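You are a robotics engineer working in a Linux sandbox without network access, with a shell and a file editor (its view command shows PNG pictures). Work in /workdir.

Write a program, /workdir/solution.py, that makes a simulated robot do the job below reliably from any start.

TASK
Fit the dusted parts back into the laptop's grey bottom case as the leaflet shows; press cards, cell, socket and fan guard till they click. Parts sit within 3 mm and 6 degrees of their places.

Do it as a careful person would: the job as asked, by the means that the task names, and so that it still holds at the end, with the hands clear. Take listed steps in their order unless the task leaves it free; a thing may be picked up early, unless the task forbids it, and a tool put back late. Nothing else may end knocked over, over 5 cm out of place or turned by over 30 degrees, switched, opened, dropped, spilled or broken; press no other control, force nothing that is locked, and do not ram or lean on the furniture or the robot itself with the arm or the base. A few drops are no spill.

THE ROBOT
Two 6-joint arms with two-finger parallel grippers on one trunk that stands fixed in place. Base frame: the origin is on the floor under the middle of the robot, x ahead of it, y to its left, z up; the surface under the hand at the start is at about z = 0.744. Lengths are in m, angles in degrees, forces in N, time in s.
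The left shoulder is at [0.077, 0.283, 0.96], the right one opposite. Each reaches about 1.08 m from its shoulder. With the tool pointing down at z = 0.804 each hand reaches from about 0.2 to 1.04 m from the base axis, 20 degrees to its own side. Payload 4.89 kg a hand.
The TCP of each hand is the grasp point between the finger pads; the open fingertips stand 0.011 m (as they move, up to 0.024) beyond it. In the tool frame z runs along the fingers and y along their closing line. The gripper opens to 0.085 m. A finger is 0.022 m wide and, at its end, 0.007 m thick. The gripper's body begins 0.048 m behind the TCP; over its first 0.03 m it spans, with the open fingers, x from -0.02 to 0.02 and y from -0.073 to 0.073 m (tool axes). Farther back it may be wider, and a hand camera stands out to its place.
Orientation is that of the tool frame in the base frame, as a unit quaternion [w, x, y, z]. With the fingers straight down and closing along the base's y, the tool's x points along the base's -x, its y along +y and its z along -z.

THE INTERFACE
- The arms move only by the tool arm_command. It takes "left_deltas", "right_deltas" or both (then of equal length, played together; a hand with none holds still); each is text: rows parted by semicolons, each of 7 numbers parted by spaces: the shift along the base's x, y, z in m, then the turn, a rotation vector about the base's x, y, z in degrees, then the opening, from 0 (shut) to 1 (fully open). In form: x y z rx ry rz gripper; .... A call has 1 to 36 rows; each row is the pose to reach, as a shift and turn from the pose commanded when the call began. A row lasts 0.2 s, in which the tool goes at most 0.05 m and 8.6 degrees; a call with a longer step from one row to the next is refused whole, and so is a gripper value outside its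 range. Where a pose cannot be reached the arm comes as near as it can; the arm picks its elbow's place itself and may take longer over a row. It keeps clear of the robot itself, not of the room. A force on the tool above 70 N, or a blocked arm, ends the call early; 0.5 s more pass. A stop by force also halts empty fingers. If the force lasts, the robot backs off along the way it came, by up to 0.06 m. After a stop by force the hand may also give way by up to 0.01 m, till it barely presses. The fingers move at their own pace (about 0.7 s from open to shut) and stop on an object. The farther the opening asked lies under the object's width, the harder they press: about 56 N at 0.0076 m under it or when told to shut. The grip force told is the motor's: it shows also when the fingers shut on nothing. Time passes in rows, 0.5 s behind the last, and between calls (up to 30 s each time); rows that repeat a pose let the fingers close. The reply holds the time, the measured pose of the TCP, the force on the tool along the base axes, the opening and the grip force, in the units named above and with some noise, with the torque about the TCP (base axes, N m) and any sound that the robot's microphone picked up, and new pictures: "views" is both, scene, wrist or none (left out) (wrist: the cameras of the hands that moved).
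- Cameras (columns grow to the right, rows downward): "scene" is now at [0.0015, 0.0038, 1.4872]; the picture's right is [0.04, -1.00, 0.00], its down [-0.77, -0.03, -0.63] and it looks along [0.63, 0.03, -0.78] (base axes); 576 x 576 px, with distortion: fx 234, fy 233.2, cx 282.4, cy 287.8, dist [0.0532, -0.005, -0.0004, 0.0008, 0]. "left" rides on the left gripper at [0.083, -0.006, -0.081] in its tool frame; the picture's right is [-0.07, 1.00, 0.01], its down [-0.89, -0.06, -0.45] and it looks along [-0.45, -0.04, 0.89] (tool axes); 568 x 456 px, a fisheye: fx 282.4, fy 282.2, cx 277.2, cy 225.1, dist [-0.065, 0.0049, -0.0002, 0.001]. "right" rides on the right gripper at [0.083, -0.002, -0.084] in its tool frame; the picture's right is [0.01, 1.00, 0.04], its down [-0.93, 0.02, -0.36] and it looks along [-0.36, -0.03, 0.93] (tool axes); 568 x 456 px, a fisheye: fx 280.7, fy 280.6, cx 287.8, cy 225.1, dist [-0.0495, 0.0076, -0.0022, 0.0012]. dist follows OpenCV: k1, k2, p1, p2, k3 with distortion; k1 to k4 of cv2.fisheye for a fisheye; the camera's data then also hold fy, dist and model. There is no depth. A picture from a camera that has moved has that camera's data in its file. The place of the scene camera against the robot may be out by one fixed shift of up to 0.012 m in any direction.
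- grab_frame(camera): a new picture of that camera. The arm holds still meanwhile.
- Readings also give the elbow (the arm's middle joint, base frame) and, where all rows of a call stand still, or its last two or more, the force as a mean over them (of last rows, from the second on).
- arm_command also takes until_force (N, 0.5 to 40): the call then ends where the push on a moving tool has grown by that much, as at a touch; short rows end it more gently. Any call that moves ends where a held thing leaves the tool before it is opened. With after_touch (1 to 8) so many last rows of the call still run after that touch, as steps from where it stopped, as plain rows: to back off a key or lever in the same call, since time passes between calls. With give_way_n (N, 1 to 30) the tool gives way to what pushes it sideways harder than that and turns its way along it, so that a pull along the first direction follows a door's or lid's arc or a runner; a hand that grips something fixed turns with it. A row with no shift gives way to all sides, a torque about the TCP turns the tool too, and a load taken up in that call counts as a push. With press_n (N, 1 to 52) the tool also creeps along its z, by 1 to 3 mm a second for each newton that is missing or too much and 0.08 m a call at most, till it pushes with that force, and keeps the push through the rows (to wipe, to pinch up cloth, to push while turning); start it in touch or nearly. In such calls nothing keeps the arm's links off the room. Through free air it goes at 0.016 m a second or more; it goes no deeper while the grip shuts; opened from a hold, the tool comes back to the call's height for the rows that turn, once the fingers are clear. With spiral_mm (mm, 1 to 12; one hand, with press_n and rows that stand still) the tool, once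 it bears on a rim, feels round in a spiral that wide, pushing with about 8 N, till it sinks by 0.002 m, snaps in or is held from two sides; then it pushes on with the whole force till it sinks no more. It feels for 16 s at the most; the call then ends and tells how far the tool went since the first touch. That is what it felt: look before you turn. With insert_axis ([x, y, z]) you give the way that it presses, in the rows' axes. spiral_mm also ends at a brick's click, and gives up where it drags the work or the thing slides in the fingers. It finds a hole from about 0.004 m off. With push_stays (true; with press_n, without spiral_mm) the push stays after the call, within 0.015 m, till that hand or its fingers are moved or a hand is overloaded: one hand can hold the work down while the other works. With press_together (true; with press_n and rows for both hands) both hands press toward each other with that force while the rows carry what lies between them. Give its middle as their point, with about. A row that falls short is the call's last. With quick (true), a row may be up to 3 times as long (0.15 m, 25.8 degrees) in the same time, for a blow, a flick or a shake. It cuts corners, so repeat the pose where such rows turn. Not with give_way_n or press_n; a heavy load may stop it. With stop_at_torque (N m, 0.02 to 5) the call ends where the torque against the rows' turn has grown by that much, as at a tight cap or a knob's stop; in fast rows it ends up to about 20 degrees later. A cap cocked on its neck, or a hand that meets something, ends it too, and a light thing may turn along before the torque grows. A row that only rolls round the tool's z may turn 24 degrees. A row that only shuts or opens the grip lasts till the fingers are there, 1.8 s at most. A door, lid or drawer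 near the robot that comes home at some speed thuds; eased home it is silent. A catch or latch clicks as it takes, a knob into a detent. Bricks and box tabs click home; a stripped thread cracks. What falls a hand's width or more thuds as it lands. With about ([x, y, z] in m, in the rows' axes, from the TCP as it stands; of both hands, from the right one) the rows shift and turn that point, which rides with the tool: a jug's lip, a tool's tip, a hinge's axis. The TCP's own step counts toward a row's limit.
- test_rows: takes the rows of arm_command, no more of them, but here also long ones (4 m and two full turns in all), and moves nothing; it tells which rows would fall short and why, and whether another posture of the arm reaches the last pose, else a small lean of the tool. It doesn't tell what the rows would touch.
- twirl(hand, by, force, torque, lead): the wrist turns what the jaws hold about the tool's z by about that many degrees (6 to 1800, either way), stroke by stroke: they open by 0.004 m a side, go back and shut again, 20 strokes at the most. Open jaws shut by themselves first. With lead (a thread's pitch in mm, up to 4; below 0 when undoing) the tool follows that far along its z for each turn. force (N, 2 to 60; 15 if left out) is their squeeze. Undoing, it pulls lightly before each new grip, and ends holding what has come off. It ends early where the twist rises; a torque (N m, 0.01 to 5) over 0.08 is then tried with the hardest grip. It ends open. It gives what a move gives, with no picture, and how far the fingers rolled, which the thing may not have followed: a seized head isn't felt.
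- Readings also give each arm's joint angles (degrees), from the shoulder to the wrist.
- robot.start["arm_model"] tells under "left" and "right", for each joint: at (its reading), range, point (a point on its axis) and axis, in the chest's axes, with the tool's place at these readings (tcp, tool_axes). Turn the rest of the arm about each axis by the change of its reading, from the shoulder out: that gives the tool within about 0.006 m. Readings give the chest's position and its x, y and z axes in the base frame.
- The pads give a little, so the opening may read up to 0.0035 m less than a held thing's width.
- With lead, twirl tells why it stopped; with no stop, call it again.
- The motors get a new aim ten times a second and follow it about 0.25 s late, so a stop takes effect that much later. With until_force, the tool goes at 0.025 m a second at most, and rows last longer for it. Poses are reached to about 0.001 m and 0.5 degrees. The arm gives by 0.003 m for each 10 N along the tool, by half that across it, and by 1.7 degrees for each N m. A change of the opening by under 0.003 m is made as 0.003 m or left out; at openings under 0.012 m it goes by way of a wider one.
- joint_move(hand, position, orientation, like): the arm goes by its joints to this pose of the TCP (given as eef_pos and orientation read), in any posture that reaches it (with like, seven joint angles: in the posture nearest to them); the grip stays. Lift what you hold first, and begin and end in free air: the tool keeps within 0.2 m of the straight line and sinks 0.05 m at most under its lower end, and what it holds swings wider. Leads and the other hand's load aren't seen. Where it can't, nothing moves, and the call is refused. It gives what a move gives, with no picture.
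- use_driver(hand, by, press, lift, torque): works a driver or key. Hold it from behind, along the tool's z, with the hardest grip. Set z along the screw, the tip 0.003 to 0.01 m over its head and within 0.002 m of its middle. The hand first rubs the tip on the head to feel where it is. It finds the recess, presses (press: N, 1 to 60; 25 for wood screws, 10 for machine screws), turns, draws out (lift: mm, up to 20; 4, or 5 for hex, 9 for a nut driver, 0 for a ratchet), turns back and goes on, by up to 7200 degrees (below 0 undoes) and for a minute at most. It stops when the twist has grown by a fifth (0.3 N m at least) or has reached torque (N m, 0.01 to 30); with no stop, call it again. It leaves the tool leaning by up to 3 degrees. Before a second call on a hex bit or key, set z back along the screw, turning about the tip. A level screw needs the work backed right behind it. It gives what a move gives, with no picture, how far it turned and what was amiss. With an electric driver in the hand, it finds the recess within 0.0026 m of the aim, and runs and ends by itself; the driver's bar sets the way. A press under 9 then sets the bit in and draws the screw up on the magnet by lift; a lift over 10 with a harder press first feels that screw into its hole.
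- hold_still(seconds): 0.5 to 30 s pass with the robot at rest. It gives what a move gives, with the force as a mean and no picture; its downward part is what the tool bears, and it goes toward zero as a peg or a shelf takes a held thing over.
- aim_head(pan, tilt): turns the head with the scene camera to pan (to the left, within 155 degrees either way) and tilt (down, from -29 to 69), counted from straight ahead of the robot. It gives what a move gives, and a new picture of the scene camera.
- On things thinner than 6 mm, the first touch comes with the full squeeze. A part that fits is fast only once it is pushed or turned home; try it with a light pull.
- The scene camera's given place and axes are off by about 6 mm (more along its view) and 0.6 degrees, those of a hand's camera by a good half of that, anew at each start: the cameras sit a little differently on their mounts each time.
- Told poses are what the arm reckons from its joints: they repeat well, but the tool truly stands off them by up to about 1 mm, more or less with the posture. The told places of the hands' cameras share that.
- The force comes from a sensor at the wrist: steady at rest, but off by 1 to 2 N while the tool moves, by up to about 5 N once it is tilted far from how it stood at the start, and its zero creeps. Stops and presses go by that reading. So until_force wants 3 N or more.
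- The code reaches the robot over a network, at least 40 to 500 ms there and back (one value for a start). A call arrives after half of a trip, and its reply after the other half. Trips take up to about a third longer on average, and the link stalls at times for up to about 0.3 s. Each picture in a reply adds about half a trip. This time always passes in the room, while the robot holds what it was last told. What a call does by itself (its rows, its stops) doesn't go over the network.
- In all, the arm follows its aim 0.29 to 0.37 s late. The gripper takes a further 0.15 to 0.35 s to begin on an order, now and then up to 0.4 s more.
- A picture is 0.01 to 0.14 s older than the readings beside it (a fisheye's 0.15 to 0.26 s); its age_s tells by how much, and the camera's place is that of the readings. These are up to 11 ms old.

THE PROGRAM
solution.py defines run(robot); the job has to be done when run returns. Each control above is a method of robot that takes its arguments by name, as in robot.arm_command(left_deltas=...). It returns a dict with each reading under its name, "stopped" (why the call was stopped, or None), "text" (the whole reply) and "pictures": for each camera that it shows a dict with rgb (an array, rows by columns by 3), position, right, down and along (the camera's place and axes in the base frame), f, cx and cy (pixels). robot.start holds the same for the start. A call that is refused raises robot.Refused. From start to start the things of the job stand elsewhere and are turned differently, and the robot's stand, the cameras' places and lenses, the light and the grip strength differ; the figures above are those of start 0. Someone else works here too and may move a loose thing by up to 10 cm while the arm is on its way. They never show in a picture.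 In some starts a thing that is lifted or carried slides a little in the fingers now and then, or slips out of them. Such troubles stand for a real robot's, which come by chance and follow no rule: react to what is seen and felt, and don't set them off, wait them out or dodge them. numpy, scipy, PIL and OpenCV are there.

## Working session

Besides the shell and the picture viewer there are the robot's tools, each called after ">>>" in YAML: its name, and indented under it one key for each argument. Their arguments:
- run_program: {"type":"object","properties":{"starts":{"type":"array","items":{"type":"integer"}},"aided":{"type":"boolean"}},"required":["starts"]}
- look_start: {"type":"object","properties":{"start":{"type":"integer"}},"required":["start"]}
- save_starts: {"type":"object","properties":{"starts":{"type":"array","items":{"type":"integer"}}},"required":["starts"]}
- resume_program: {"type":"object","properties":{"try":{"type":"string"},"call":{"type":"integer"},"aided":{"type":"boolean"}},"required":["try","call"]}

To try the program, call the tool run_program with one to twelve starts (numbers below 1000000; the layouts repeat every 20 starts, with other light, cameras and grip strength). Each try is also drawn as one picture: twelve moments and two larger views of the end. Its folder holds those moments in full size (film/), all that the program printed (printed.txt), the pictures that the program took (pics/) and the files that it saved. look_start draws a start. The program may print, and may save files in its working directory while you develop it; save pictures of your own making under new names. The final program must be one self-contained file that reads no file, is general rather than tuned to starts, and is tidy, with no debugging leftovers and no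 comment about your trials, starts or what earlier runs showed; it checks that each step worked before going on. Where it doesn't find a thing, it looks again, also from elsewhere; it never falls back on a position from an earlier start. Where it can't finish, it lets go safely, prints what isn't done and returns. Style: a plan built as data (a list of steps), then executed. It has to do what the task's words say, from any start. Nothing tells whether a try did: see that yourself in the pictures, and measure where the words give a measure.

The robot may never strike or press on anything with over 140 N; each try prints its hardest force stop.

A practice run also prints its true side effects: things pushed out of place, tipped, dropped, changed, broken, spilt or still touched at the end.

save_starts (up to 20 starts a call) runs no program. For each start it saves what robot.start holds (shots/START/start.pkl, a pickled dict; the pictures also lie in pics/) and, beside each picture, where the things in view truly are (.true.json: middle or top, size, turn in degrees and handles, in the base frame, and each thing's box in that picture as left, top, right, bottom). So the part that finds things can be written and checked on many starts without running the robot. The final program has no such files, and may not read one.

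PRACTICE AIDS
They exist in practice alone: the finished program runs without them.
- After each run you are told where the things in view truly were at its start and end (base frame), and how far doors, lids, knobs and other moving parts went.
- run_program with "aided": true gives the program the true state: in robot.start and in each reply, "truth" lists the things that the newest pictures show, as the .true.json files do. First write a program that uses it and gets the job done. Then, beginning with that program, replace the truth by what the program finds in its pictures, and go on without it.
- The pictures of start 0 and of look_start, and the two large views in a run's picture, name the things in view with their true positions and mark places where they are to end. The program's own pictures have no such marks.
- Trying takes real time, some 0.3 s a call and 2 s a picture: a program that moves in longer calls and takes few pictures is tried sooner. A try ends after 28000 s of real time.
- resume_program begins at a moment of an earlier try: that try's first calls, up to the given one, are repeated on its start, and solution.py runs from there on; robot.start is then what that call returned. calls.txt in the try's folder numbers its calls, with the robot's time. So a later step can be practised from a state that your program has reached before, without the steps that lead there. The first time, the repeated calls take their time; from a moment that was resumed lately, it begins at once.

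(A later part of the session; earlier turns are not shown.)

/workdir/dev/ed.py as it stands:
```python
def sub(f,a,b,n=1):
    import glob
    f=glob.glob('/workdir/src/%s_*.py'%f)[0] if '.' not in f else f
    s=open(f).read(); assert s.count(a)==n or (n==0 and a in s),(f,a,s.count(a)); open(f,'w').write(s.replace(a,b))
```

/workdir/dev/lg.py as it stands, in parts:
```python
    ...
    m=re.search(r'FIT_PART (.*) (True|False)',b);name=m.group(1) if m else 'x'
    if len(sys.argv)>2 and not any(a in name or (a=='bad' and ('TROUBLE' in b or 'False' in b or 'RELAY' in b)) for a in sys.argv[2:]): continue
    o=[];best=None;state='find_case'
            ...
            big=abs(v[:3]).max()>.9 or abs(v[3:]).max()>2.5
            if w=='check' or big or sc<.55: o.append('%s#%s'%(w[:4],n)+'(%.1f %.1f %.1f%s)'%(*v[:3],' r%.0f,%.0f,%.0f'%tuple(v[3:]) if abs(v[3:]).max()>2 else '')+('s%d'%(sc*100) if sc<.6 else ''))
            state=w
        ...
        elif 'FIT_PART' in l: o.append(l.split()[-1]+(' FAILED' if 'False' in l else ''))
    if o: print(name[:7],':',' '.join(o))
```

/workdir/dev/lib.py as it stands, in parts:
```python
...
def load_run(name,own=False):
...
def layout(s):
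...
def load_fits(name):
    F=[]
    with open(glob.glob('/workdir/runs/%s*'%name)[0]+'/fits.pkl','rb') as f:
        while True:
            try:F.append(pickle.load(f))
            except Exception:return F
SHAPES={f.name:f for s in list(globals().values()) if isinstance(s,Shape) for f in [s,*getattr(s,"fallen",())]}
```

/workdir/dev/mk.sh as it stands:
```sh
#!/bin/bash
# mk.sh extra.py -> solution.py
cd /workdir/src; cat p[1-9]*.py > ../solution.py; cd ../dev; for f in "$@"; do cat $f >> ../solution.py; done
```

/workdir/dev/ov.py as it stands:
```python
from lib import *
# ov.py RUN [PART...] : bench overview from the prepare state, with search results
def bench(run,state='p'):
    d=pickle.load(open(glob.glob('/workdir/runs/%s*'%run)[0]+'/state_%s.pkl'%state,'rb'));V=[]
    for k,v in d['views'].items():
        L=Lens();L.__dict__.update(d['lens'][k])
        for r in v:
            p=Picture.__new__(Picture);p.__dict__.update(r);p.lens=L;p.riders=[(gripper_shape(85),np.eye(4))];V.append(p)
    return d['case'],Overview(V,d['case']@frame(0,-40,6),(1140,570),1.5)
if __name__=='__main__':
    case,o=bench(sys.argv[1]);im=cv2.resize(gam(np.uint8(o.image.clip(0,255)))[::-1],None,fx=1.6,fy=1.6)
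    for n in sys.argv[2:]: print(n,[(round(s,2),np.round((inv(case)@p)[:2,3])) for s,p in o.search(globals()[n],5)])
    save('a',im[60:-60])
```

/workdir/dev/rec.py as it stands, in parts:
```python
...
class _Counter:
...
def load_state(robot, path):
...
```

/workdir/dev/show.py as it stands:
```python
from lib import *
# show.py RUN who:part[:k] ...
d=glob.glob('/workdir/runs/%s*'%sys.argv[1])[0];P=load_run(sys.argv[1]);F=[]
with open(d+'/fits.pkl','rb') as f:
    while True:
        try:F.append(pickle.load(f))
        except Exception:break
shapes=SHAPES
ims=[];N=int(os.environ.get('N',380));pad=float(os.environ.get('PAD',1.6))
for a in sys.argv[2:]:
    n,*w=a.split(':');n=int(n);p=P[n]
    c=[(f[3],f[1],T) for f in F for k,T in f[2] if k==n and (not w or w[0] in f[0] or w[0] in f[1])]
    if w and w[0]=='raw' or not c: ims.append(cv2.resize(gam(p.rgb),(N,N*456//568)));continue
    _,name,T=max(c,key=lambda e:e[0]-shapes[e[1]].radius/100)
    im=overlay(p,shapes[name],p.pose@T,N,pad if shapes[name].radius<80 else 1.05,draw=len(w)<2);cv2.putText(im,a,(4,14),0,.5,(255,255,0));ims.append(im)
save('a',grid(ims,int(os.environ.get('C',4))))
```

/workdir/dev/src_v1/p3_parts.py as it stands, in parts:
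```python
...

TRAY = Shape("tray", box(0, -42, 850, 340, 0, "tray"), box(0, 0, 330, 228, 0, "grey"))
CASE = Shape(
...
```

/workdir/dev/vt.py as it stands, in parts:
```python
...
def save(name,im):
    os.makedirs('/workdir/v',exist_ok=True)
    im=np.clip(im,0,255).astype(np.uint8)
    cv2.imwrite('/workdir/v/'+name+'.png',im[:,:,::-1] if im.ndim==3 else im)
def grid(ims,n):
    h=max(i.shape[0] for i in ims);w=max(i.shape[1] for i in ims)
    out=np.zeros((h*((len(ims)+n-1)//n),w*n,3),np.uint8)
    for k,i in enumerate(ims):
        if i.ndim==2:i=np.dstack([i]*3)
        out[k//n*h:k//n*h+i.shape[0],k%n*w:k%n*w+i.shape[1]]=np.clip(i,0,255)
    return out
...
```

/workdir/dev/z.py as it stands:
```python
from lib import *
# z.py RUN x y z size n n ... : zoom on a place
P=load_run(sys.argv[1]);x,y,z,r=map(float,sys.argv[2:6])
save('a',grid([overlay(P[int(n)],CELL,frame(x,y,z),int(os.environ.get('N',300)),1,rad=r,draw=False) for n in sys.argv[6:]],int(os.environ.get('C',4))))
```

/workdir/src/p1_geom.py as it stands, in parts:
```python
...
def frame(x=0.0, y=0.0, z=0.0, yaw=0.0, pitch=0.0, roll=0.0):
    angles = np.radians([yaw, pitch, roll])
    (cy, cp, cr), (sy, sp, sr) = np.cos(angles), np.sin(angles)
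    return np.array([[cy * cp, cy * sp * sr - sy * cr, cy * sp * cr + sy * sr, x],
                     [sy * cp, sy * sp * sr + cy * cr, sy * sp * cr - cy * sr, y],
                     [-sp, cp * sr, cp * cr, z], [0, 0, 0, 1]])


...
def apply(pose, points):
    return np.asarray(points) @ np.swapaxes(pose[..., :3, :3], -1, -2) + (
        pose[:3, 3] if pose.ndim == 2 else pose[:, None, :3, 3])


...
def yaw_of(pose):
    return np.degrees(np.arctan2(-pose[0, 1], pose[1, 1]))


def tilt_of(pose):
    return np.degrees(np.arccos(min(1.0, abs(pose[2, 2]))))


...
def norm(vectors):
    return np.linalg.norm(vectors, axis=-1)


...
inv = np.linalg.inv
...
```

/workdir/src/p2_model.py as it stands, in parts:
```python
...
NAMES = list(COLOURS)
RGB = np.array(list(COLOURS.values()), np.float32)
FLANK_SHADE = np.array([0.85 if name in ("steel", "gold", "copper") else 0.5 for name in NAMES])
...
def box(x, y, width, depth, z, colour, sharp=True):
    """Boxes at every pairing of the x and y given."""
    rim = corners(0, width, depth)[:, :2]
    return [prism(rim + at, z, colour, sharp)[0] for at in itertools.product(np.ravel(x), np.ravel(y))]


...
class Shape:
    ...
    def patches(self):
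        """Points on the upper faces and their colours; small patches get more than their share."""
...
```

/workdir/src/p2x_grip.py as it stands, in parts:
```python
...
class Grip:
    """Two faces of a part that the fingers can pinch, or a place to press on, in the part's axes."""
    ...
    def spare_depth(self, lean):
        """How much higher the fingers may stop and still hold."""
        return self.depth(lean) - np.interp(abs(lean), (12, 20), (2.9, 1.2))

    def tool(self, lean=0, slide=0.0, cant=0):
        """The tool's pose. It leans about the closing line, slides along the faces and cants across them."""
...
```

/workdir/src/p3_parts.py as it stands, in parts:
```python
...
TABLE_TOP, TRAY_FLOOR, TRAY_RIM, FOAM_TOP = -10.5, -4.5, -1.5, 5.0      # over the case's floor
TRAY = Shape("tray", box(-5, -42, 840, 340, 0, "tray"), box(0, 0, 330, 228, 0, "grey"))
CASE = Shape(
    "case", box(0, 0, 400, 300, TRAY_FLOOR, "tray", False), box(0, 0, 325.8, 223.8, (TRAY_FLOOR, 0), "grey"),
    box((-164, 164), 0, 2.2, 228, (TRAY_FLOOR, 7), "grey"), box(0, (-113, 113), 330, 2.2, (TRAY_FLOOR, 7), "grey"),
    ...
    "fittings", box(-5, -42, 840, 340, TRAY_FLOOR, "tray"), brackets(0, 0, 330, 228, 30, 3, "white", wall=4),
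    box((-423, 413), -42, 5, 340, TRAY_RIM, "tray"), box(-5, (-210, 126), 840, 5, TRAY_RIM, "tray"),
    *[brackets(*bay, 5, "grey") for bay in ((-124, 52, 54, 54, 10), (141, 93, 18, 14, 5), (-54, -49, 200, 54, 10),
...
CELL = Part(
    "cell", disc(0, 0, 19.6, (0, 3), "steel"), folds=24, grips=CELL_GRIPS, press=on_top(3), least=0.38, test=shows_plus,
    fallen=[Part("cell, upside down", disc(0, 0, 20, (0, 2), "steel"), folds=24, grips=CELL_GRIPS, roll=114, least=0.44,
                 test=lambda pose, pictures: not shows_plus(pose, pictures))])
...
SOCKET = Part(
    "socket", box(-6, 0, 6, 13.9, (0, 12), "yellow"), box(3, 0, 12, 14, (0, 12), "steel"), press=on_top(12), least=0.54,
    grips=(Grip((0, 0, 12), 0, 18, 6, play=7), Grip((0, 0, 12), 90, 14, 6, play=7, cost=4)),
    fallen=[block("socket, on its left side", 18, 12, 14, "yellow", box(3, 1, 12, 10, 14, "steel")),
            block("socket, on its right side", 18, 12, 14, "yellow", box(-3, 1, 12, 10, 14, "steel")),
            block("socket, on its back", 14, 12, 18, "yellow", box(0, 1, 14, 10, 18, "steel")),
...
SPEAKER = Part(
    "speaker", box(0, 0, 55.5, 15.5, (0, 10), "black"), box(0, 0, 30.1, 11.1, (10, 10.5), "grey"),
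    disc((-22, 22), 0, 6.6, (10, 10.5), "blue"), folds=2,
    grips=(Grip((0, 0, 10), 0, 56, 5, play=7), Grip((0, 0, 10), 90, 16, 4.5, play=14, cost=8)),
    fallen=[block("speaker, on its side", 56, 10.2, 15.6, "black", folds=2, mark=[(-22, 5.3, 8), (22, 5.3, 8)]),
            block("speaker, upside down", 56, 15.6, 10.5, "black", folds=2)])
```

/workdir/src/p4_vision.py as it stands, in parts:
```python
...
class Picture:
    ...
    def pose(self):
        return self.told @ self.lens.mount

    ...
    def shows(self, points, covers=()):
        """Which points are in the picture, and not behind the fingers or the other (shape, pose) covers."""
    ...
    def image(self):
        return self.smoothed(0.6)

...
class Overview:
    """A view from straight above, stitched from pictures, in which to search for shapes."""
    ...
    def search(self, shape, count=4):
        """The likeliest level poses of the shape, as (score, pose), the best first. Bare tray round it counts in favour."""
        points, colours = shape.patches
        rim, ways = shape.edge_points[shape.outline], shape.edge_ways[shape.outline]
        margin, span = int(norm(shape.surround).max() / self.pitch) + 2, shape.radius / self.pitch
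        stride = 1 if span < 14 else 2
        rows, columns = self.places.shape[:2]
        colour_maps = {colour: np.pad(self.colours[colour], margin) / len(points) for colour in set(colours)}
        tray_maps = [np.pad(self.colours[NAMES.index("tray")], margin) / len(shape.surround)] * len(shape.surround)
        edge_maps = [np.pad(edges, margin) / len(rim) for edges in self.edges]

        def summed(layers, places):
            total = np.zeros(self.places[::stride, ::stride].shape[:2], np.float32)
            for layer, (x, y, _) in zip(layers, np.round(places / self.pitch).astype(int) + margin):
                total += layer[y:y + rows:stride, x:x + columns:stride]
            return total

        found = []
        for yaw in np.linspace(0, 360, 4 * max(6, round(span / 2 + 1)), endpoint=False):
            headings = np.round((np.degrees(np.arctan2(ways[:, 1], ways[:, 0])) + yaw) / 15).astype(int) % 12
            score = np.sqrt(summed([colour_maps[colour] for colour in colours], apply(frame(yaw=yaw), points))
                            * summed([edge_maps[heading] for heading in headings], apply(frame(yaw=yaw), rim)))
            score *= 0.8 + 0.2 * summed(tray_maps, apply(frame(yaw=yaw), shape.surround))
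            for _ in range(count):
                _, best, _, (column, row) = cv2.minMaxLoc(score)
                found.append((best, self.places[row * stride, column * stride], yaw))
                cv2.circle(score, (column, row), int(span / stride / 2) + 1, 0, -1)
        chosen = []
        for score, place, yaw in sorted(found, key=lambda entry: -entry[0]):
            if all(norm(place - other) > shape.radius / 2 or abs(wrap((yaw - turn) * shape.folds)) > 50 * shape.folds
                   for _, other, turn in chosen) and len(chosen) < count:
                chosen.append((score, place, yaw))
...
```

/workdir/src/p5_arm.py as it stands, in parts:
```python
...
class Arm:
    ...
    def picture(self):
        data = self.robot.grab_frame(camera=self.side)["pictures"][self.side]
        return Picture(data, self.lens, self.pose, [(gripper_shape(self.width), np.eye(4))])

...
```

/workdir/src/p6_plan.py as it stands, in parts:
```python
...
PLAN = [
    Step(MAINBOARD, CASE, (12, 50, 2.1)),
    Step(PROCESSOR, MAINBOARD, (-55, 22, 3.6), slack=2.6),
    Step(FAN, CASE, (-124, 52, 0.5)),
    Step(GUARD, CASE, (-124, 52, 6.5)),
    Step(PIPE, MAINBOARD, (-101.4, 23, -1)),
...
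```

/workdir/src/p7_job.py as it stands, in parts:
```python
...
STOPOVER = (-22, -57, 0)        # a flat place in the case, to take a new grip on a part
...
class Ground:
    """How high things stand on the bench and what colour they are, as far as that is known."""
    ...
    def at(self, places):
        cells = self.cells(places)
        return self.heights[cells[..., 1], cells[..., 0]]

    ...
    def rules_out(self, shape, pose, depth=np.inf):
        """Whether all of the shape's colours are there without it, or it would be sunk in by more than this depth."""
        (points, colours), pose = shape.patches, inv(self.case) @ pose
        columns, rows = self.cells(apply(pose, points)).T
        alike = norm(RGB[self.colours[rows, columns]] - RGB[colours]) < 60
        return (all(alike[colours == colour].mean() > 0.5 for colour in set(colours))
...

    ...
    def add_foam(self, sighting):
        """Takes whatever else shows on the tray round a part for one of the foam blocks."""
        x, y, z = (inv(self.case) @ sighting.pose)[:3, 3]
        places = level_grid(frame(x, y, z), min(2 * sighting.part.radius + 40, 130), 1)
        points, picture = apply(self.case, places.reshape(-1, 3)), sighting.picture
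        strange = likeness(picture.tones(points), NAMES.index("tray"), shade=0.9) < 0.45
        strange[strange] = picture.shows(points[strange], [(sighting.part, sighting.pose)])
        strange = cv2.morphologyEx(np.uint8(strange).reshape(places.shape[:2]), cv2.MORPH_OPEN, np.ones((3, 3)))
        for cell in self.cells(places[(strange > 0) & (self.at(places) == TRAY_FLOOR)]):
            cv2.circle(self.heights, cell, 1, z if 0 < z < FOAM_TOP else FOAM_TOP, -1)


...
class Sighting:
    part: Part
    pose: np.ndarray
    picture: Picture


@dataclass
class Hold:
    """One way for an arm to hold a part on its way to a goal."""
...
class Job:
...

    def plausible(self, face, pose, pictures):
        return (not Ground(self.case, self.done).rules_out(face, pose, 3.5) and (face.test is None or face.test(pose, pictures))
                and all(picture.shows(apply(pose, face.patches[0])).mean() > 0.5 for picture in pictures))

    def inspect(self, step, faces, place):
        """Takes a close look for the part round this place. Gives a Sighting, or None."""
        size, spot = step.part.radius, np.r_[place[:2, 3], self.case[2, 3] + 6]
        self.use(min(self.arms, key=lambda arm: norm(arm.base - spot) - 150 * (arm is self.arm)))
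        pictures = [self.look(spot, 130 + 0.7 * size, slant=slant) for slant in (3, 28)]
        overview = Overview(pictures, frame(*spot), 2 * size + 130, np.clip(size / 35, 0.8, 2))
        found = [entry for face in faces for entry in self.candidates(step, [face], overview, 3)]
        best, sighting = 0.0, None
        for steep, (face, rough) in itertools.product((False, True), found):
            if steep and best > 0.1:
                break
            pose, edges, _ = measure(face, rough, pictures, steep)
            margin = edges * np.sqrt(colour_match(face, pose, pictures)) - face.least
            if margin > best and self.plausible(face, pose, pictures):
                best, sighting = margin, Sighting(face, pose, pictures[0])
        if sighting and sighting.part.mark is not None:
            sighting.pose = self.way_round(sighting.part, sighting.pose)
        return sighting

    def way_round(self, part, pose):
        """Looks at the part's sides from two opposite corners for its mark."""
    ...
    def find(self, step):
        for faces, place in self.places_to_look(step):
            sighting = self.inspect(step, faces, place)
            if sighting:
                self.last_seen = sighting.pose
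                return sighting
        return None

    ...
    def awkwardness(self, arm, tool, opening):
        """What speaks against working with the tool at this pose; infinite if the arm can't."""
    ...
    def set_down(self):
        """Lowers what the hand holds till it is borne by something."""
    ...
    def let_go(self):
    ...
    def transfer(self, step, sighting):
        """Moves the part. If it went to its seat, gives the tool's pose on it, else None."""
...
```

```bash
cd /workdir/dev; python - <<'E'
s=open('lg.py').read()
s=s.replace("(a=='bad' and ('TROUBLE' in b or 'False' in b or 'RELAY' in b))","(a=='bad' and (b.count('TROUBLE attempt')>b.count('DROPPED') or 'False' in b or 'RELAY' in b or 'force on the' in b or b.count('measure')>25 and 0))")
s=s.replace("if w=='check' or big or sc<.55:","if w=='check' or big or sc<.45:")
s=s.replace("    if o: print(name[:7],':',' '.join(o))","    if o: print(name[:7],':',re.sub(r'(see#\\S+ \\S+ )((?:see#\\S+ \\S+ ){2,})(see#)',lambda m:m[1]+'..%d more.. '%m[2].count('#')+m[3],' '.join(o)).replace('stopped in row','').replace('! the held thing left the too ','').replace(\"something is in the fingers' way\",'blocked'))")
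open('lg.py','w').write(s)
E
python lg.py 025 bad | cut -c1-900
```

```text
== 025_start10 16 fitted 1232 s
== 025_start13 16 fitted 1443 s
memory  : see#118 74/29 @[ -58 -175 4] r w30 lean 24 stand2.5 **DROPPED** see#122 75/44 @[-45 -76 3] tilt 13 r w68 lean 24 slide -8 stand4.5 v2.8 chec#128(0.5 0.1 2.0 r-0,0,7) **it didn't click** see#130 65/41 @[35 26 8] r w30 lean 24 stand2.5 v1.7 chec#136(-0.3 0.4 2.0) snap@17/4 t=755
cell : see#138 71/28 @[-199 -169 3] tilt 5 r w20 stand4.1 **DROPPED** see#142 88/79 @[-106 -63 0] r w20 lean 16 stand2.5 b1.6 **the fingers missed it** see#146 73/70 @[-106 -62 -0] r w20 lean 16 stand2.5 b2.0 v1.1 chec#152(0.2 -0.0 1.7) snap@14/3 t=848
socket : see#178 74/24 @[ 302 -189 -5] r w18 **DROPPED** see#182 88/88 @socket, on its front at [174 -29 -4] r w14 lean 24 slide -7 stand1.5 RELAY b30.9 see#186 81/56 @[-14 -57 1] r w18 seat#190(-0.9 0.5 0.0)s51 v1.8 chec#192(0.4 0.6 1.9 r2,-2,-0) snap@45/4 t=1134
== 025_start14 16 fitted 1574 s
cell : see#130 81/28 @[-200 -173 2] tilt 4 l w20 lean 16 stand2.5 **DROPPED** see#134 78/72 @[-121 -84 0] tilt 3 l w20 lean 16 stand2.5 b1.7 ! the force on the tool passe **the fingers missed it** see#138 83/71 @[-126 -78 -0] l w20 lean 16 stand2.5 b1.7 in_h#142(-1.0 -0.1 0.0) v0.3 chec#144(-0.0 0.4 1.5) snap@21/4 t=919
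== 025_start16 15 fitted 1548 s
socket : see#173 80/79 ..11 more.. see#213 32/31 t=1222 FAILED
== 025_start2 16 fitted 1863 s
fan : see#54 23/23 see#56 74/11 @[-378 -160 -4] l w54 pick#60(0.0 -0.3 0.2)s12 **it has been moved** see#62 71/18 @[-355 -140 -4] l w54 **DROPPED** see#68 67/23 @[-162 -14 8] tilt 7 l w54 v0.6 chec#76(-0.3 0.5 0.5) t=447
flash c : see#162 77/24 @[ 188 -171 3] l w22 lean -24 **DROPPED** see#166 66/52 @[ 87 -36 1] l w22 lean -24 **the fingers missed it** see#170 64/54 @[ 92 -37 0] l w22 lean -24 slide -10 b0.9 v1.9 chec#176(0.2 0.4 1.9) snap@42/3 t=1110
speaker : see#238 69/29 @[ 294 -175 -4] r w56 **DROPPED** see#242 68/68 @speaker, upside down at [ 82 -95 -0] tilt 55 r w56 lean 60 slide -7 RELAY **the fingers missed it** see#246 78/73 see#249 73/70 @speaker, upside down at [153 -73 0] tilt 54 r w15 lean -16 slide 7 RELAY pick#251(-0.0 -0.7 0.3)s28 **it has been moved** see#253 76/64 @speaker, on its side at [ 160 -136 -4] l w56 lean 16 slide -7 stand1.3 RELAY pick#257(0.2 -0.9 -1.0) b44.8 see#259 65/45 @[ -9 -63 13] l w56 v0.5 chec#265(0.4 0.1 0.7) t=1726
speaker : see#267 42/35 see#269 72/31 @[387 -91 -3] r w56 **DROPPED** see#273 76/73 @speaker, on its side at [94 -7 2] tilt 25 r w56 lean 36 slide -7 RELAY b42.4 see#279 70/59 @[-21 -68 13] r w56 v0.4 chec#285(0.2 0.2 0.8) t=1868
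== 025_start7 16 fitted 1415 s
heat pi : see#82 15/14 see#84 56/56 see#94 64/39 @[-373 -11 -4] tilt 1 l w14 lean 32 stand2.5 **DROPPED** see#98 59/49 @[-344 -10 -7] tilt 10 l w14 RELAY b40.5 see#102 57/50 @[-21 -57 0] l w14 lean 32 stand2.5 v1.1 chec#108(0.2 -0.2 0.2) t=551
speaker : see#233 25/20 see#235 72/31 @[ 379 -125 -4] r w56 **DROPPED** see#239 71/71 @speaker, on its side at [103 -28 8] tilt 4 r w56 lean 20 slide -7 stand1.7 RELAY b39.3 see#245 68/58 @[-29 -60 13] r w56 v0.5 chec#251(-0.5 0.1 0.6) t=1419
```

```bash
cd /workdir/dev; grep -h 'measure socket pics \[173' ../runs/025_start16/log.txt | head -3; cat > t21.py <<'E'
from ov import *
ims=[]
for run in sys.argv[1:]:
    case,o=bench(run);o=Overview(o.pictures,case@frame(0,-40,-2),(1000,440),1);im=gam(np.uint8(o.image.clip(0,255)))
    g=Ground(case,[]).at(apply(inv(case),o.places));im[cv2.Canny(np.uint8(g<-8)*255,50,100)>0]=(255,0,255);ims.append(im[::-1]);print(np.round(apply(inv(case),(621,-292,731))))
save('a',grid(ims,1))
E
python t21.py 025_start16
```

```text
  measure socket pics [173, 174] at [ 621.4 -292.2  730.1] yaw 145.3 tilt 0.0 e 0.82 c 0.93
  measure socket pics [173, 174] at [ 691.9 -248.6  737.5] yaw 114.7 tilt 17.4 e 0.51 c 0.17
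  measure socket pics [173, 174] at [ 678.  -256.3  735.3] yaw 115.0 tilt 12.1 e 0.54 c 0.17
[ 272. -225.  -11.]
```

View /workdir/v/a.png

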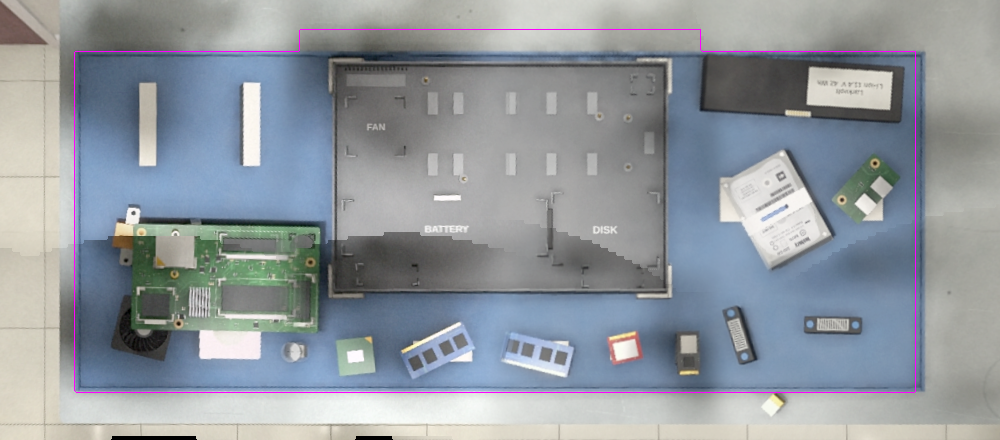

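```bash
cd /workdir/dev; cat > t22.py <<'E'
from ov import *
# rank of each true part among the first survey's candidates
for d in sorted(glob.glob('/workdir/runs/02[2345]*')):
    run=d.split('/')[-1];k=int(run.split('start')[1]);case,o=bench(run);c0,things=layout(k%20);out=[]
    for part in (CELL,SOCKET,SPEAKER):
        T=[t[1] for t in things if t[0] is part]
        if not T: continue
        f=[(s,p) for s,p in o.search(part,20) if abs((inv(case)@p)[0,3])>170 or abs((inv(case)@p)[1,3])>120];hit=[any(norm((p-t)[:2,3])<9 for t in T) for s,p in f]
        out.append('%s %s vs %s'%(part.name[:3],[int(100*s) for (s,p),h in zip(f,hit) if h][:len(T)],['%d@%d,%d'%(100*s,*(inv(case)@p)[:2,3]) for (s,p),h in zip(f,hit) if not h][:1+(part is SOCKET)]))
    print(run[1:3],k,*out)
E
python t22.py | tr -d "'"; grep -h 'measure socket' ../runs/025_start16/log.txt | awk '{k=$4; if(k!=p) print; p=k}' | cut -c17-100 | head -8
```

```text
22 1 cel [91] vs [67@368,-35] soc [65] vs [60@279,-154, 59@323,-179] spe [76, 74] vs [49@285,-13]
22 5 cel [91] vs [68@276,-191] soc [69] vs [59@368,-167, 57@381,-179] spe [78, 75] vs [47@44,-175]
23 1 cel [91] vs [67@370,-35] soc [65] vs [60@279,-154, 59@324,-179] spe [76, 75] vs [49@285,-13]
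23 2 cel [90] vs [67@388,-145] soc [83] vs [57@291,-182, 57@300,-169] spe [77, 73] vs [47@42,-174]
23 3 cel [88] vs [70@181,-164] soc [66] vs [60@216,-107, 58@229,-97] spe [79, 76] vs [47@381,86]
23 6 soc [88] vs [60@288,-139, 58@295,-124] spe [77, 75] vs [46@306,82]
23 8 cel [93] vs [71@-251,86] soc [54] vs [59@316,-139, 58@319,-124] spe [77, 68] vs [49@39,-174]
23 9 cel [91] vs [73@186,-158] soc [83] vs [58@363,-98, 58@-265,-88] spe [77, 72] vs [47@183,-163]
24 1 cel [91] vs [66@370,-35] soc [65] vs [59@279,-154, 59@324,-178] spe [74, 74] vs [48@285,-13]
24 2 cel [89] vs [69@388,-146] soc [84] vs [57@291,-183, 57@300,-170] spe [75, 74] vs [46@42,-175]
24 9 cel [91] vs [73@186,-158] soc [82] vs [58@362,-98, 58@-265,-88] spe [77, 73] vs [47@39,-175]
25 10 cel [93] vs [69@289,-169] soc [84] vs [59@223,-120, 58@238,-116] spe [76, 71] vs [50@39,-168]
25 13 cel [94] vs [64@117,-170] soc [84] vs [60@250,-154, 58@259,-139] spe [78, 77] vs [48@39,-178]
25 14 cel [] vs [67@379,-32] soc [88] vs [59@379,-28, 58@379,-13] spe [78, 74] vs [46@351,95]
25 16 cel [90] vs [64@186,-165] soc [56] vs [61@246,-162, 60@324,-147] spe [80, 75] vs [47@375,101]
25 2 cel [89] vs [68@388,-145] soc [82] vs [57@291,-184, 57@300,-169] spe [77, 73] vs [46@42,-175]
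25 7 cel [89] vs [68@183,-164] soc [85] vs [61@264,-171, 60@259,-155] spe [76, 72] vs [48@306,11]
 pics [173, 174] at [ 621.4 -292.2  730.1] yaw 145.3 tilt 0.0 e 0.82 c 0.93
 pics [175, 176] at [ 678.3 -255.8  734.7] yaw 114.8 tilt 14.3 e 0.59 c 0.17
 pics [185, 186] at [ 621.4 -292.1  730.3] yaw 145.2 tilt 0.0 e 0.83 c 0.92
 pics [187, 188] at [ 678.7 -254.8  735.9] yaw 114.7 tilt 15.8 e 0.57 c 0.17
 pics [189, 190] at [615.2 186.8 731.6] yaw -83.4 tilt 12.8 e 0.53 c 0.14
 pics [191, 192] at [616.1 180.7 731.5] yaw 96.9 tilt 12.3 e 0.38 c 0.14
, on its left side pics [191, 192] at [620.4 184.2 730.9] yaw -173.0 tilt 0.0 e 0.48
, upside down pics [191, 192] at [608.6 245.4 734.7] yaw 99.3 tilt 14.7 e 0.50 c 0.0
```

```bash
cd /workdir/dev; python - <<'E'
from ed import sub
sub('p4','''        colour_maps = {colour: np.pad(self.colours[colour], margin) / len(points) for colour in set(colours)}
        tray_maps = [np.pad(self.colours[NAMES.index("tray")], margin) / len(shape.surround)] * len(shape.surround)
        edge_maps = [np.pad(edges, margin) / len(rim) for edges in self.edges]
''','''        colour_maps = {colour: np.pad(self.colours[colour], margin) for colour in (*set(colours), BARE_TRAY)}
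        edge_maps = [np.pad(edges, margin) for edges in self.edges]
''')
sub('p4','''            return total

''','''            return total / len(places)

        def share(colour, places):
            return summed(itertools.repeat(colour_maps[colour]), places)

''')
sub('p4','''            score = np.sqrt(summed([colour_maps[colour] for colour in colours], apply(frame(yaw=yaw), points))
                            * summed([edge_maps[heading] for heading in headings], apply(frame(yaw=yaw), rim)))
            score *= 0.8 + 0.2 * summed(tray_maps, apply(frame(yaw=yaw), shape.surround))
''','''            turn = frame(yaw=yaw)
            score = np.sqrt(summed([edge_maps[heading] for heading in headings], apply(turn, rim)))
            score *= 0.8 + 0.2 * share(BARE_TRAY, apply(turn, shape.surround))
            for colour in set(colours):
                score *= (share(colour, apply(turn, points[colours == colour])) + 0.02) ** float(np.mean(colours == colour) / 2)
''')
sub('p2','''RGB = np''','''BARE_TRAY = NAMES.index("tray")
RGB = np''')
sub('p7','NAMES.index("tray")','BARE_TRAY')
sub('p3','-5, -42, 840, 340','0, -42, 850, 340',2)
sub('p3','box((-423, 413), -42, 5, 340, TRAY_RIM, "tray"), box(-5, (-210, 126), 840, 5','box((-423, 423), -42, 5, 340, TRAY_RIM, "tray"), box(0, (-210, 126), 850, 5')
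sub('p3','box(0, 0, 400, 300, TRAY_FLOOR','box(0, 0, 400, 252, TRAY_FLOOR')
sub('p7','''    def plausible(self, face, pose, pictures):
        return (not Ground(self.case, self.done).rules_out(face, pose, 3.5) and (face.test is None or face.test(pose, pictures))
                and all(picture.shows(apply(pose, face.patches[0])).mean() > 0.5 for picture in pictures))

''','')
sub('p7','''        best, sighting = 0.0, None
''','''        ground, best, sighting = Ground(self.case, self.done), 0.0, None
''')
sub('p7','''- face.least
            if margin > best and self.plausible(face, pose, pictures):
                best, sighting = margin, Sighting(face, pose, pictures[0])
        if sighting and sighting.part.mark is not None:
            sighting.pose = self.way_round(sighting.part, sighting.pose)
        return sighting
''','''- face.least - tilt_of(pose) / 500 * bool(face.roll)
            in_view = all(picture.shows(apply(pose, face.patches[0])).mean() > 0.6 for picture in pictures)
            margin *= 1 if in_view else 0.1
            if margin > best and not ground.rules_out(face, pose, 3.5) and (face.test is None or face.test(pose, pictures)):
                best, sighting = margin, Sighting(face, pose, pictures[0], in_view)
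        return sighting
''')
sub('p7','''    picture: Picture
''','''    picture: Picture
    in_view: bool = True    # else it was only glimpsed at a picture's edge
''')
sub('p7','''            if sighting:
                self.last_seen = sighting.pose
''','''            if sighting and not sighting.in_view:
                sighting = self.inspect(step, faces, sighting.pose)
            if sighting and sighting.in_view:
                if sighting.part.mark is not None:
                    sighting.pose = self.way_round(sighting.part, sighting.pose)
                self.last_seen = sighting.pose
''')
sub('p2x','(12, 20), (2.9, 1.2)','(16, 22), (2.9, 1.2)')
E
python t22.py | tr -d "'" | cut -c1-100 | sed -n '1p;7p;15p'; cat > t23.py <<'E'
from lib import *
import collections
V=collections.defaultdict(list)
for d in sorted(glob.glob('/workdir/runs/025*')):
    run=d.split('/')[-1];P=load_run(run)
    for who,name,v,sc in load_fits(run):
        if who=='measure' and sc>.58 and name in('mainboard','battery','heat pipe','disk'):
            pics=[P[k] for k,T in v];pose=pics[0].pose@v[0][1];V[name].append(round(min(p.shows(apply(pose,SHAPES[name].patches[0])).mean() for p in pics).item(),2))
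for k,v in V.items():print(k,sorted(v))
E
python t23.py
d=025_start10; n=$(grep "STATE 6 " ../runs/$d/log.txt | awk '{print $4}'); echo $n; cat > x.py <<F
import dataclasses
def run(robot):
    job=load_state(_Counter(robot),'/workdir/runs/$d/state_6.pkl');job.robot.n=$n;step=PLAN[7];rng=np.random.default_rng(0)
    def relay(lean,inset,bite):
        s=job.find(step);g=Grip((0,0,3),0,20,bite,inset=inset);T=g.tool(lean)@frame(yaw=180)
        s.pose=frame(*s.pose[:3,3],yaw_of(job.case)+90*(job.arm.side=='left')-90*(job.arm.side!='left')+0)
        best=min(((job.awkwardness(job.arm,s.pose@frame(yaw=y)@g.tool(lean)@frame(yaw=f),20),y,f) for y in range(0,360,30) for f in(0,180)))
        T=frame(yaw=best[1])@g.tool(lean)@frame(yaw=best[2]);goal=frame(*apply(job.case,STOPOVER+rng.uniform(-15,15,3)*(1,1,0)),yaw_of(s.pose))
        h=Hold(job.arm,g,lean,T,T,goal,4,0);job.choose=lambda *a:h
        try: job.transfer(step,s);r='ok'
        except Trouble as t: r='MISS';job.set_down();job.let_go()
        del job.choose;job.snags=[];return r
    relay(0,.12,4.3)
    for c in ((0,.12,4.3),(24,.12,4.3),(32,.12,4.3),(24,.04,4.3)):
        print(c,[relay(*c) for _ in range(5)])
    for n in range(6):
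        s=job.find(step)
        if s is None: print('lost');break
        print(s.part.name,end='; ');s.part=copy.copy(s.part);s.part.roll=114
        try: job.transfer(step,s)
        except Trouble as t: print(t);job.set_down();job.let_go()
F
./mk.sh rec.py x.py
```

```text
22 1 cel [92] vs [68@368,-35] soc [66] vs [57@431,1, 51@120,-173] spe [76, 74] vs [47@285,-13]
23 8 cel [94] vs [71@-251,86] soc [53] vs [54@129,-173, 52@121,-173] spe [76, 65] vs [44@39,-174]
25 16 cel [91] vs [65@186,-165] soc [55] vs [54@127,-164, 51@118,-165] spe [81, 74] vs [44@186,-168]
mainboard [0.74, 0.78, 0.8, 0.82, 0.85, 0.9, 0.96, 0.99, 1.0, 1.0, 1.0, 1.0]
heat pipe [0.08, 0.08, 0.62, 0.86, 0.89, 0.97, 0.97, 1.0, 1.0, 1.0, 1.0, 1.0, 1.0, 1.0, 1.0, 1.0]
disk [1.0, 1.0, 1.0, 1.0, 1.0, 1.0, 1.0, 1.0, 1.0, 1.0, 1.0, 1.0, 1.0, 1.0, 1.0, 1.0, 1.0, 1.0, 1.0, 1.0, 1.0, 1.0, 1.0]
battery [0.52, 0.68, 0.94, 0.95, 0.96, 0.98, 1.0, 1.0, 1.0, 1.0, 1.0, 1.0, 1.0, 1.0]
363
```

```bash
cd /workdir/dev; python - <<'E'
from ed import sub
sub('p7','.mean() > 0.6 for picture','.mean() > 0.45 for picture')
E
./mk.sh rec.py x.py
```

```text
(no output)
```

>>> resume_program:
  try: "025_start10"
  call: 363
  aided: true

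```text
start 10: the program ran to its end; ended at 1445 s after 459 calls; force stops 1, the hardest at 73 N; side effects: none; picture: runs/026_start10/film.png
truly, at the start (base frame, m): dusted mainboard middle [0.775, 0.26, 0.762], turned -145.0 degrees; laptop processor middle [0.61, 0.052, 0.751], turned -109.0 degrees; copper heat pipe middle [0.71, 0.232, 0.748], turned -97.0 degrees; laptop fan middle [0.622, 0.286, 0.746], turned -20.0 degrees; laptop battery middle [0.871, -0.36, 0.747], turned 93.0 degrees; laptop disk middle [0.752, -0.34, 0.754], turned 66.0 degrees; laptop speaker middle [0.671, -0.311, 0.746], turned -70.0 degrees; laptop speaker middle [0.634, -0.458, 0.746], turned -44.0 degrees; port board middle [0.774, -0.439, 0.754], turned -107.0 degrees; steel fan guard middle [0.622, 0.195, 0.75], turned -89.0 degrees; laptop memory card middle [0.611, -0.021, 0.75], turned 86.0 degrees; laptop memory card middle [0.613, -0.124, 0.75], turned -86.0 degrees; wireless card middle [0.613, -0.205, 0.75], turned -84.0 degrees; flash card middle [0.619, -0.26, 0.75], turned 93.0 degrees; clock cell middle [0.608, 0.119, 0.75], turned -63.0 degrees; charging socket middle [0.62, -0.371, 0.747], turned -173.0 degrees
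truly, at the end (base frame, m): dusted mainboard middle [0.833, -0.089, 0.755], turned -89.0 degrees; laptop processor middle [0.854, -0.034, 0.753], turned -89.0 degrees; copper heat pipe middle [0.853, 0.013, 0.754], turned -89.0 degrees; laptop fan middle [0.832, 0.046, 0.751], turned -89.0 degrees; laptop battery middle [0.871, -0.36, 0.747], turned 93.0 degrees; laptop disk middle [0.753, -0.34, 0.754], turned 66.0 degrees; laptop speaker middle [0.671, -0.311, 0.746], turned -70.0 degrees; laptop speaker middle [0.634, -0.458, 0.746], turned -44.0 degrees; port board middle [0.774, -0.439, 0.754], turned -107.0 degrees; steel fan guard middle [0.832, 0.046, 0.755], turned -89.0 degrees; laptop memory card middle [0.809, -0.112, 0.753], turned -89.0 degrees; laptop memory card middle [0.865, -0.11, 0.753], turned -89.0 degrees; wireless card middle [0.613, -0.205, 0.75], turned -84.0 degrees; flash card middle [0.619, -0.26, 0.75], turned 93.0 degrees; clock cell middle [0.731, -0.057, 0.756], turned 2.0 degrees; charging socket middle [0.62, -0.371, 0.747], turned -173.0 degrees
(0, 0.12, 4.3) ['ok', 'ok', 'ok', 'ok', 'ok']
(24, 0.12, 4.3) ['ok', 'ok', 'ok', 'ok', 'ok']
(32, 0.12, 4.3) ['ok', 'MISS', 'MISS', 'MISS', 'ok']
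(24, 0.04, 4.3) ['ok', 'ok', 'ok', 'ok', 'ok']
cell; cell; cell, upside down; cell; it has been moved
cell; it has been moved
cell; it has been moved
```

```bash
cd /workdir/dev; python lg.py 026 | sed 's/see#/\n#/g' | sed -n '11,19p;24,40p' | cut -c1-170; grep -h -B3 'missed' ../runs/026*/log.txt | head -0; n=$(grep -h 'measure' ../runs/026*/log.txt | tail -1 | sed 's/.*pics \[\([0-9]*\).*/\1/'); N=150 C=8 python z.py 026 731 -57 756 30 $((n-8)) $((n-7)) $((n-6)) $((n-5)) $n $((n+1)) $((n+2)) $((n+3))
```

```text
#32 73/66 b1.4 b36.9 
#36 77/67 b1.5 b37.1 
#40 76/65 b0.9 b37.0 
#44 78/69 b1.4 b36.9 
#48 75/65 b1.1 ! the force on the tool passe 
#52 81/68 b2.5 
#56 74/66 b1.4 
#60 75/68 b1.8 b36.7 
#64 78/69 b2.0 b37.2 
#84 80/70 r w20 lean 40 stand20.5 RELAY b1.6 b37.6 
#88 88/73 r w20 lean 44 stand12.4 RELAY pick#90(0.3 0.7 0.4 r-3,1,0) b1.4 b31.0 
#92 60/55 r w20 lean 40 stand20.7 RELAY pick#94(-0.7 1.2 1.7) b1.4 b37.9 
#96 34/33 ..5 more.. 
#117 59/56 r w20 stand1.3 RELAY pick#119(0.2 0.9 -0.7)s37 
#121 48/48 r w20 lean -20 stand2.4 RELAY pick#123(1.8 -0.1 -1.4)s44 
#125 51/51 r w20 stand1.3 RELAY pick#127(-1.0 -0.2 -0.4)s44
```

View /workdir/v/a.png

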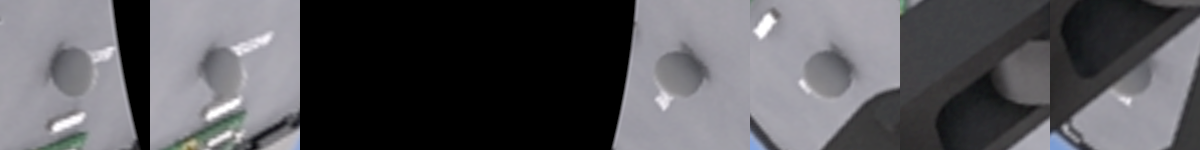

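```bash
cd /workdir/dev; grep -h ' FIND ' ../runs/026*/log.txt | tail -3; PAD=2 N=150 C=8 python show.py 026 117 118 119 120 125 126 127 128
```

```text
 FIND cell at [ 236. -115.    4.] tilt 17
 FIND cell at [ 238. -114.   -4.] tilt 25
 FIND cell at [ 225. -116.    4.] tilt 13
```

View /workdir/v/a.png

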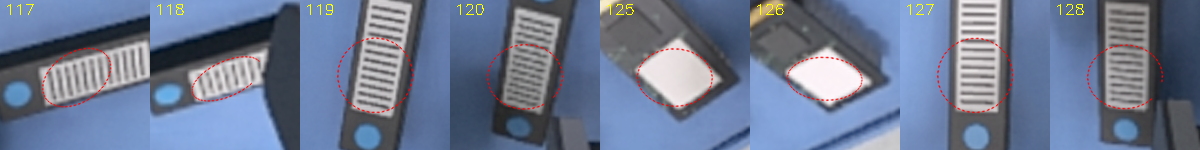

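```bash
cd /workdir; ls; wc -l src/*; cat dev/mk.sh dev/ed.py; ls runs | tail -20
```

```text
dev
lst.py
pics
runs
shots
solution.py
src
start0
v
   93 src/p1_geom.py
  141 src/p2_model.py
   89 src/p2x_grip.py
  121 src/p3_parts.py
  289 src/p4_vision.py
  119 src/p5_arm.py
   40 src/p6_plan.py
  517 src/p7_job.py
 1409 total
#!/bin/bash
# mk.sh extra.py -> solution.py
cd /workdir/src; cat p[1-9]*.py > ../solution.py; cd ../dev; for f in "$@"; do cat $f >> ../solution.py; done
def sub(f,a,b,n=1):
    import glob
    f=glob.glob('/workdir/src/%s_*.py'%f)[0] if '.' not in f else f
    s=open(f).read(); assert s.count(a)==n or (n==0 and a in s),(f,a,s.count(a)); open(f,'w').write(s.replace(a,b))
020_start4
021_start4
022_start1
022_start5
023_start1
023_start2
023_start3
023_start6
023_start8
023_start9
024_start1
024_start2
024_start9
025_start10
025_start13
025_start14
025_start16
025_start2
025_start7
026_start10
```

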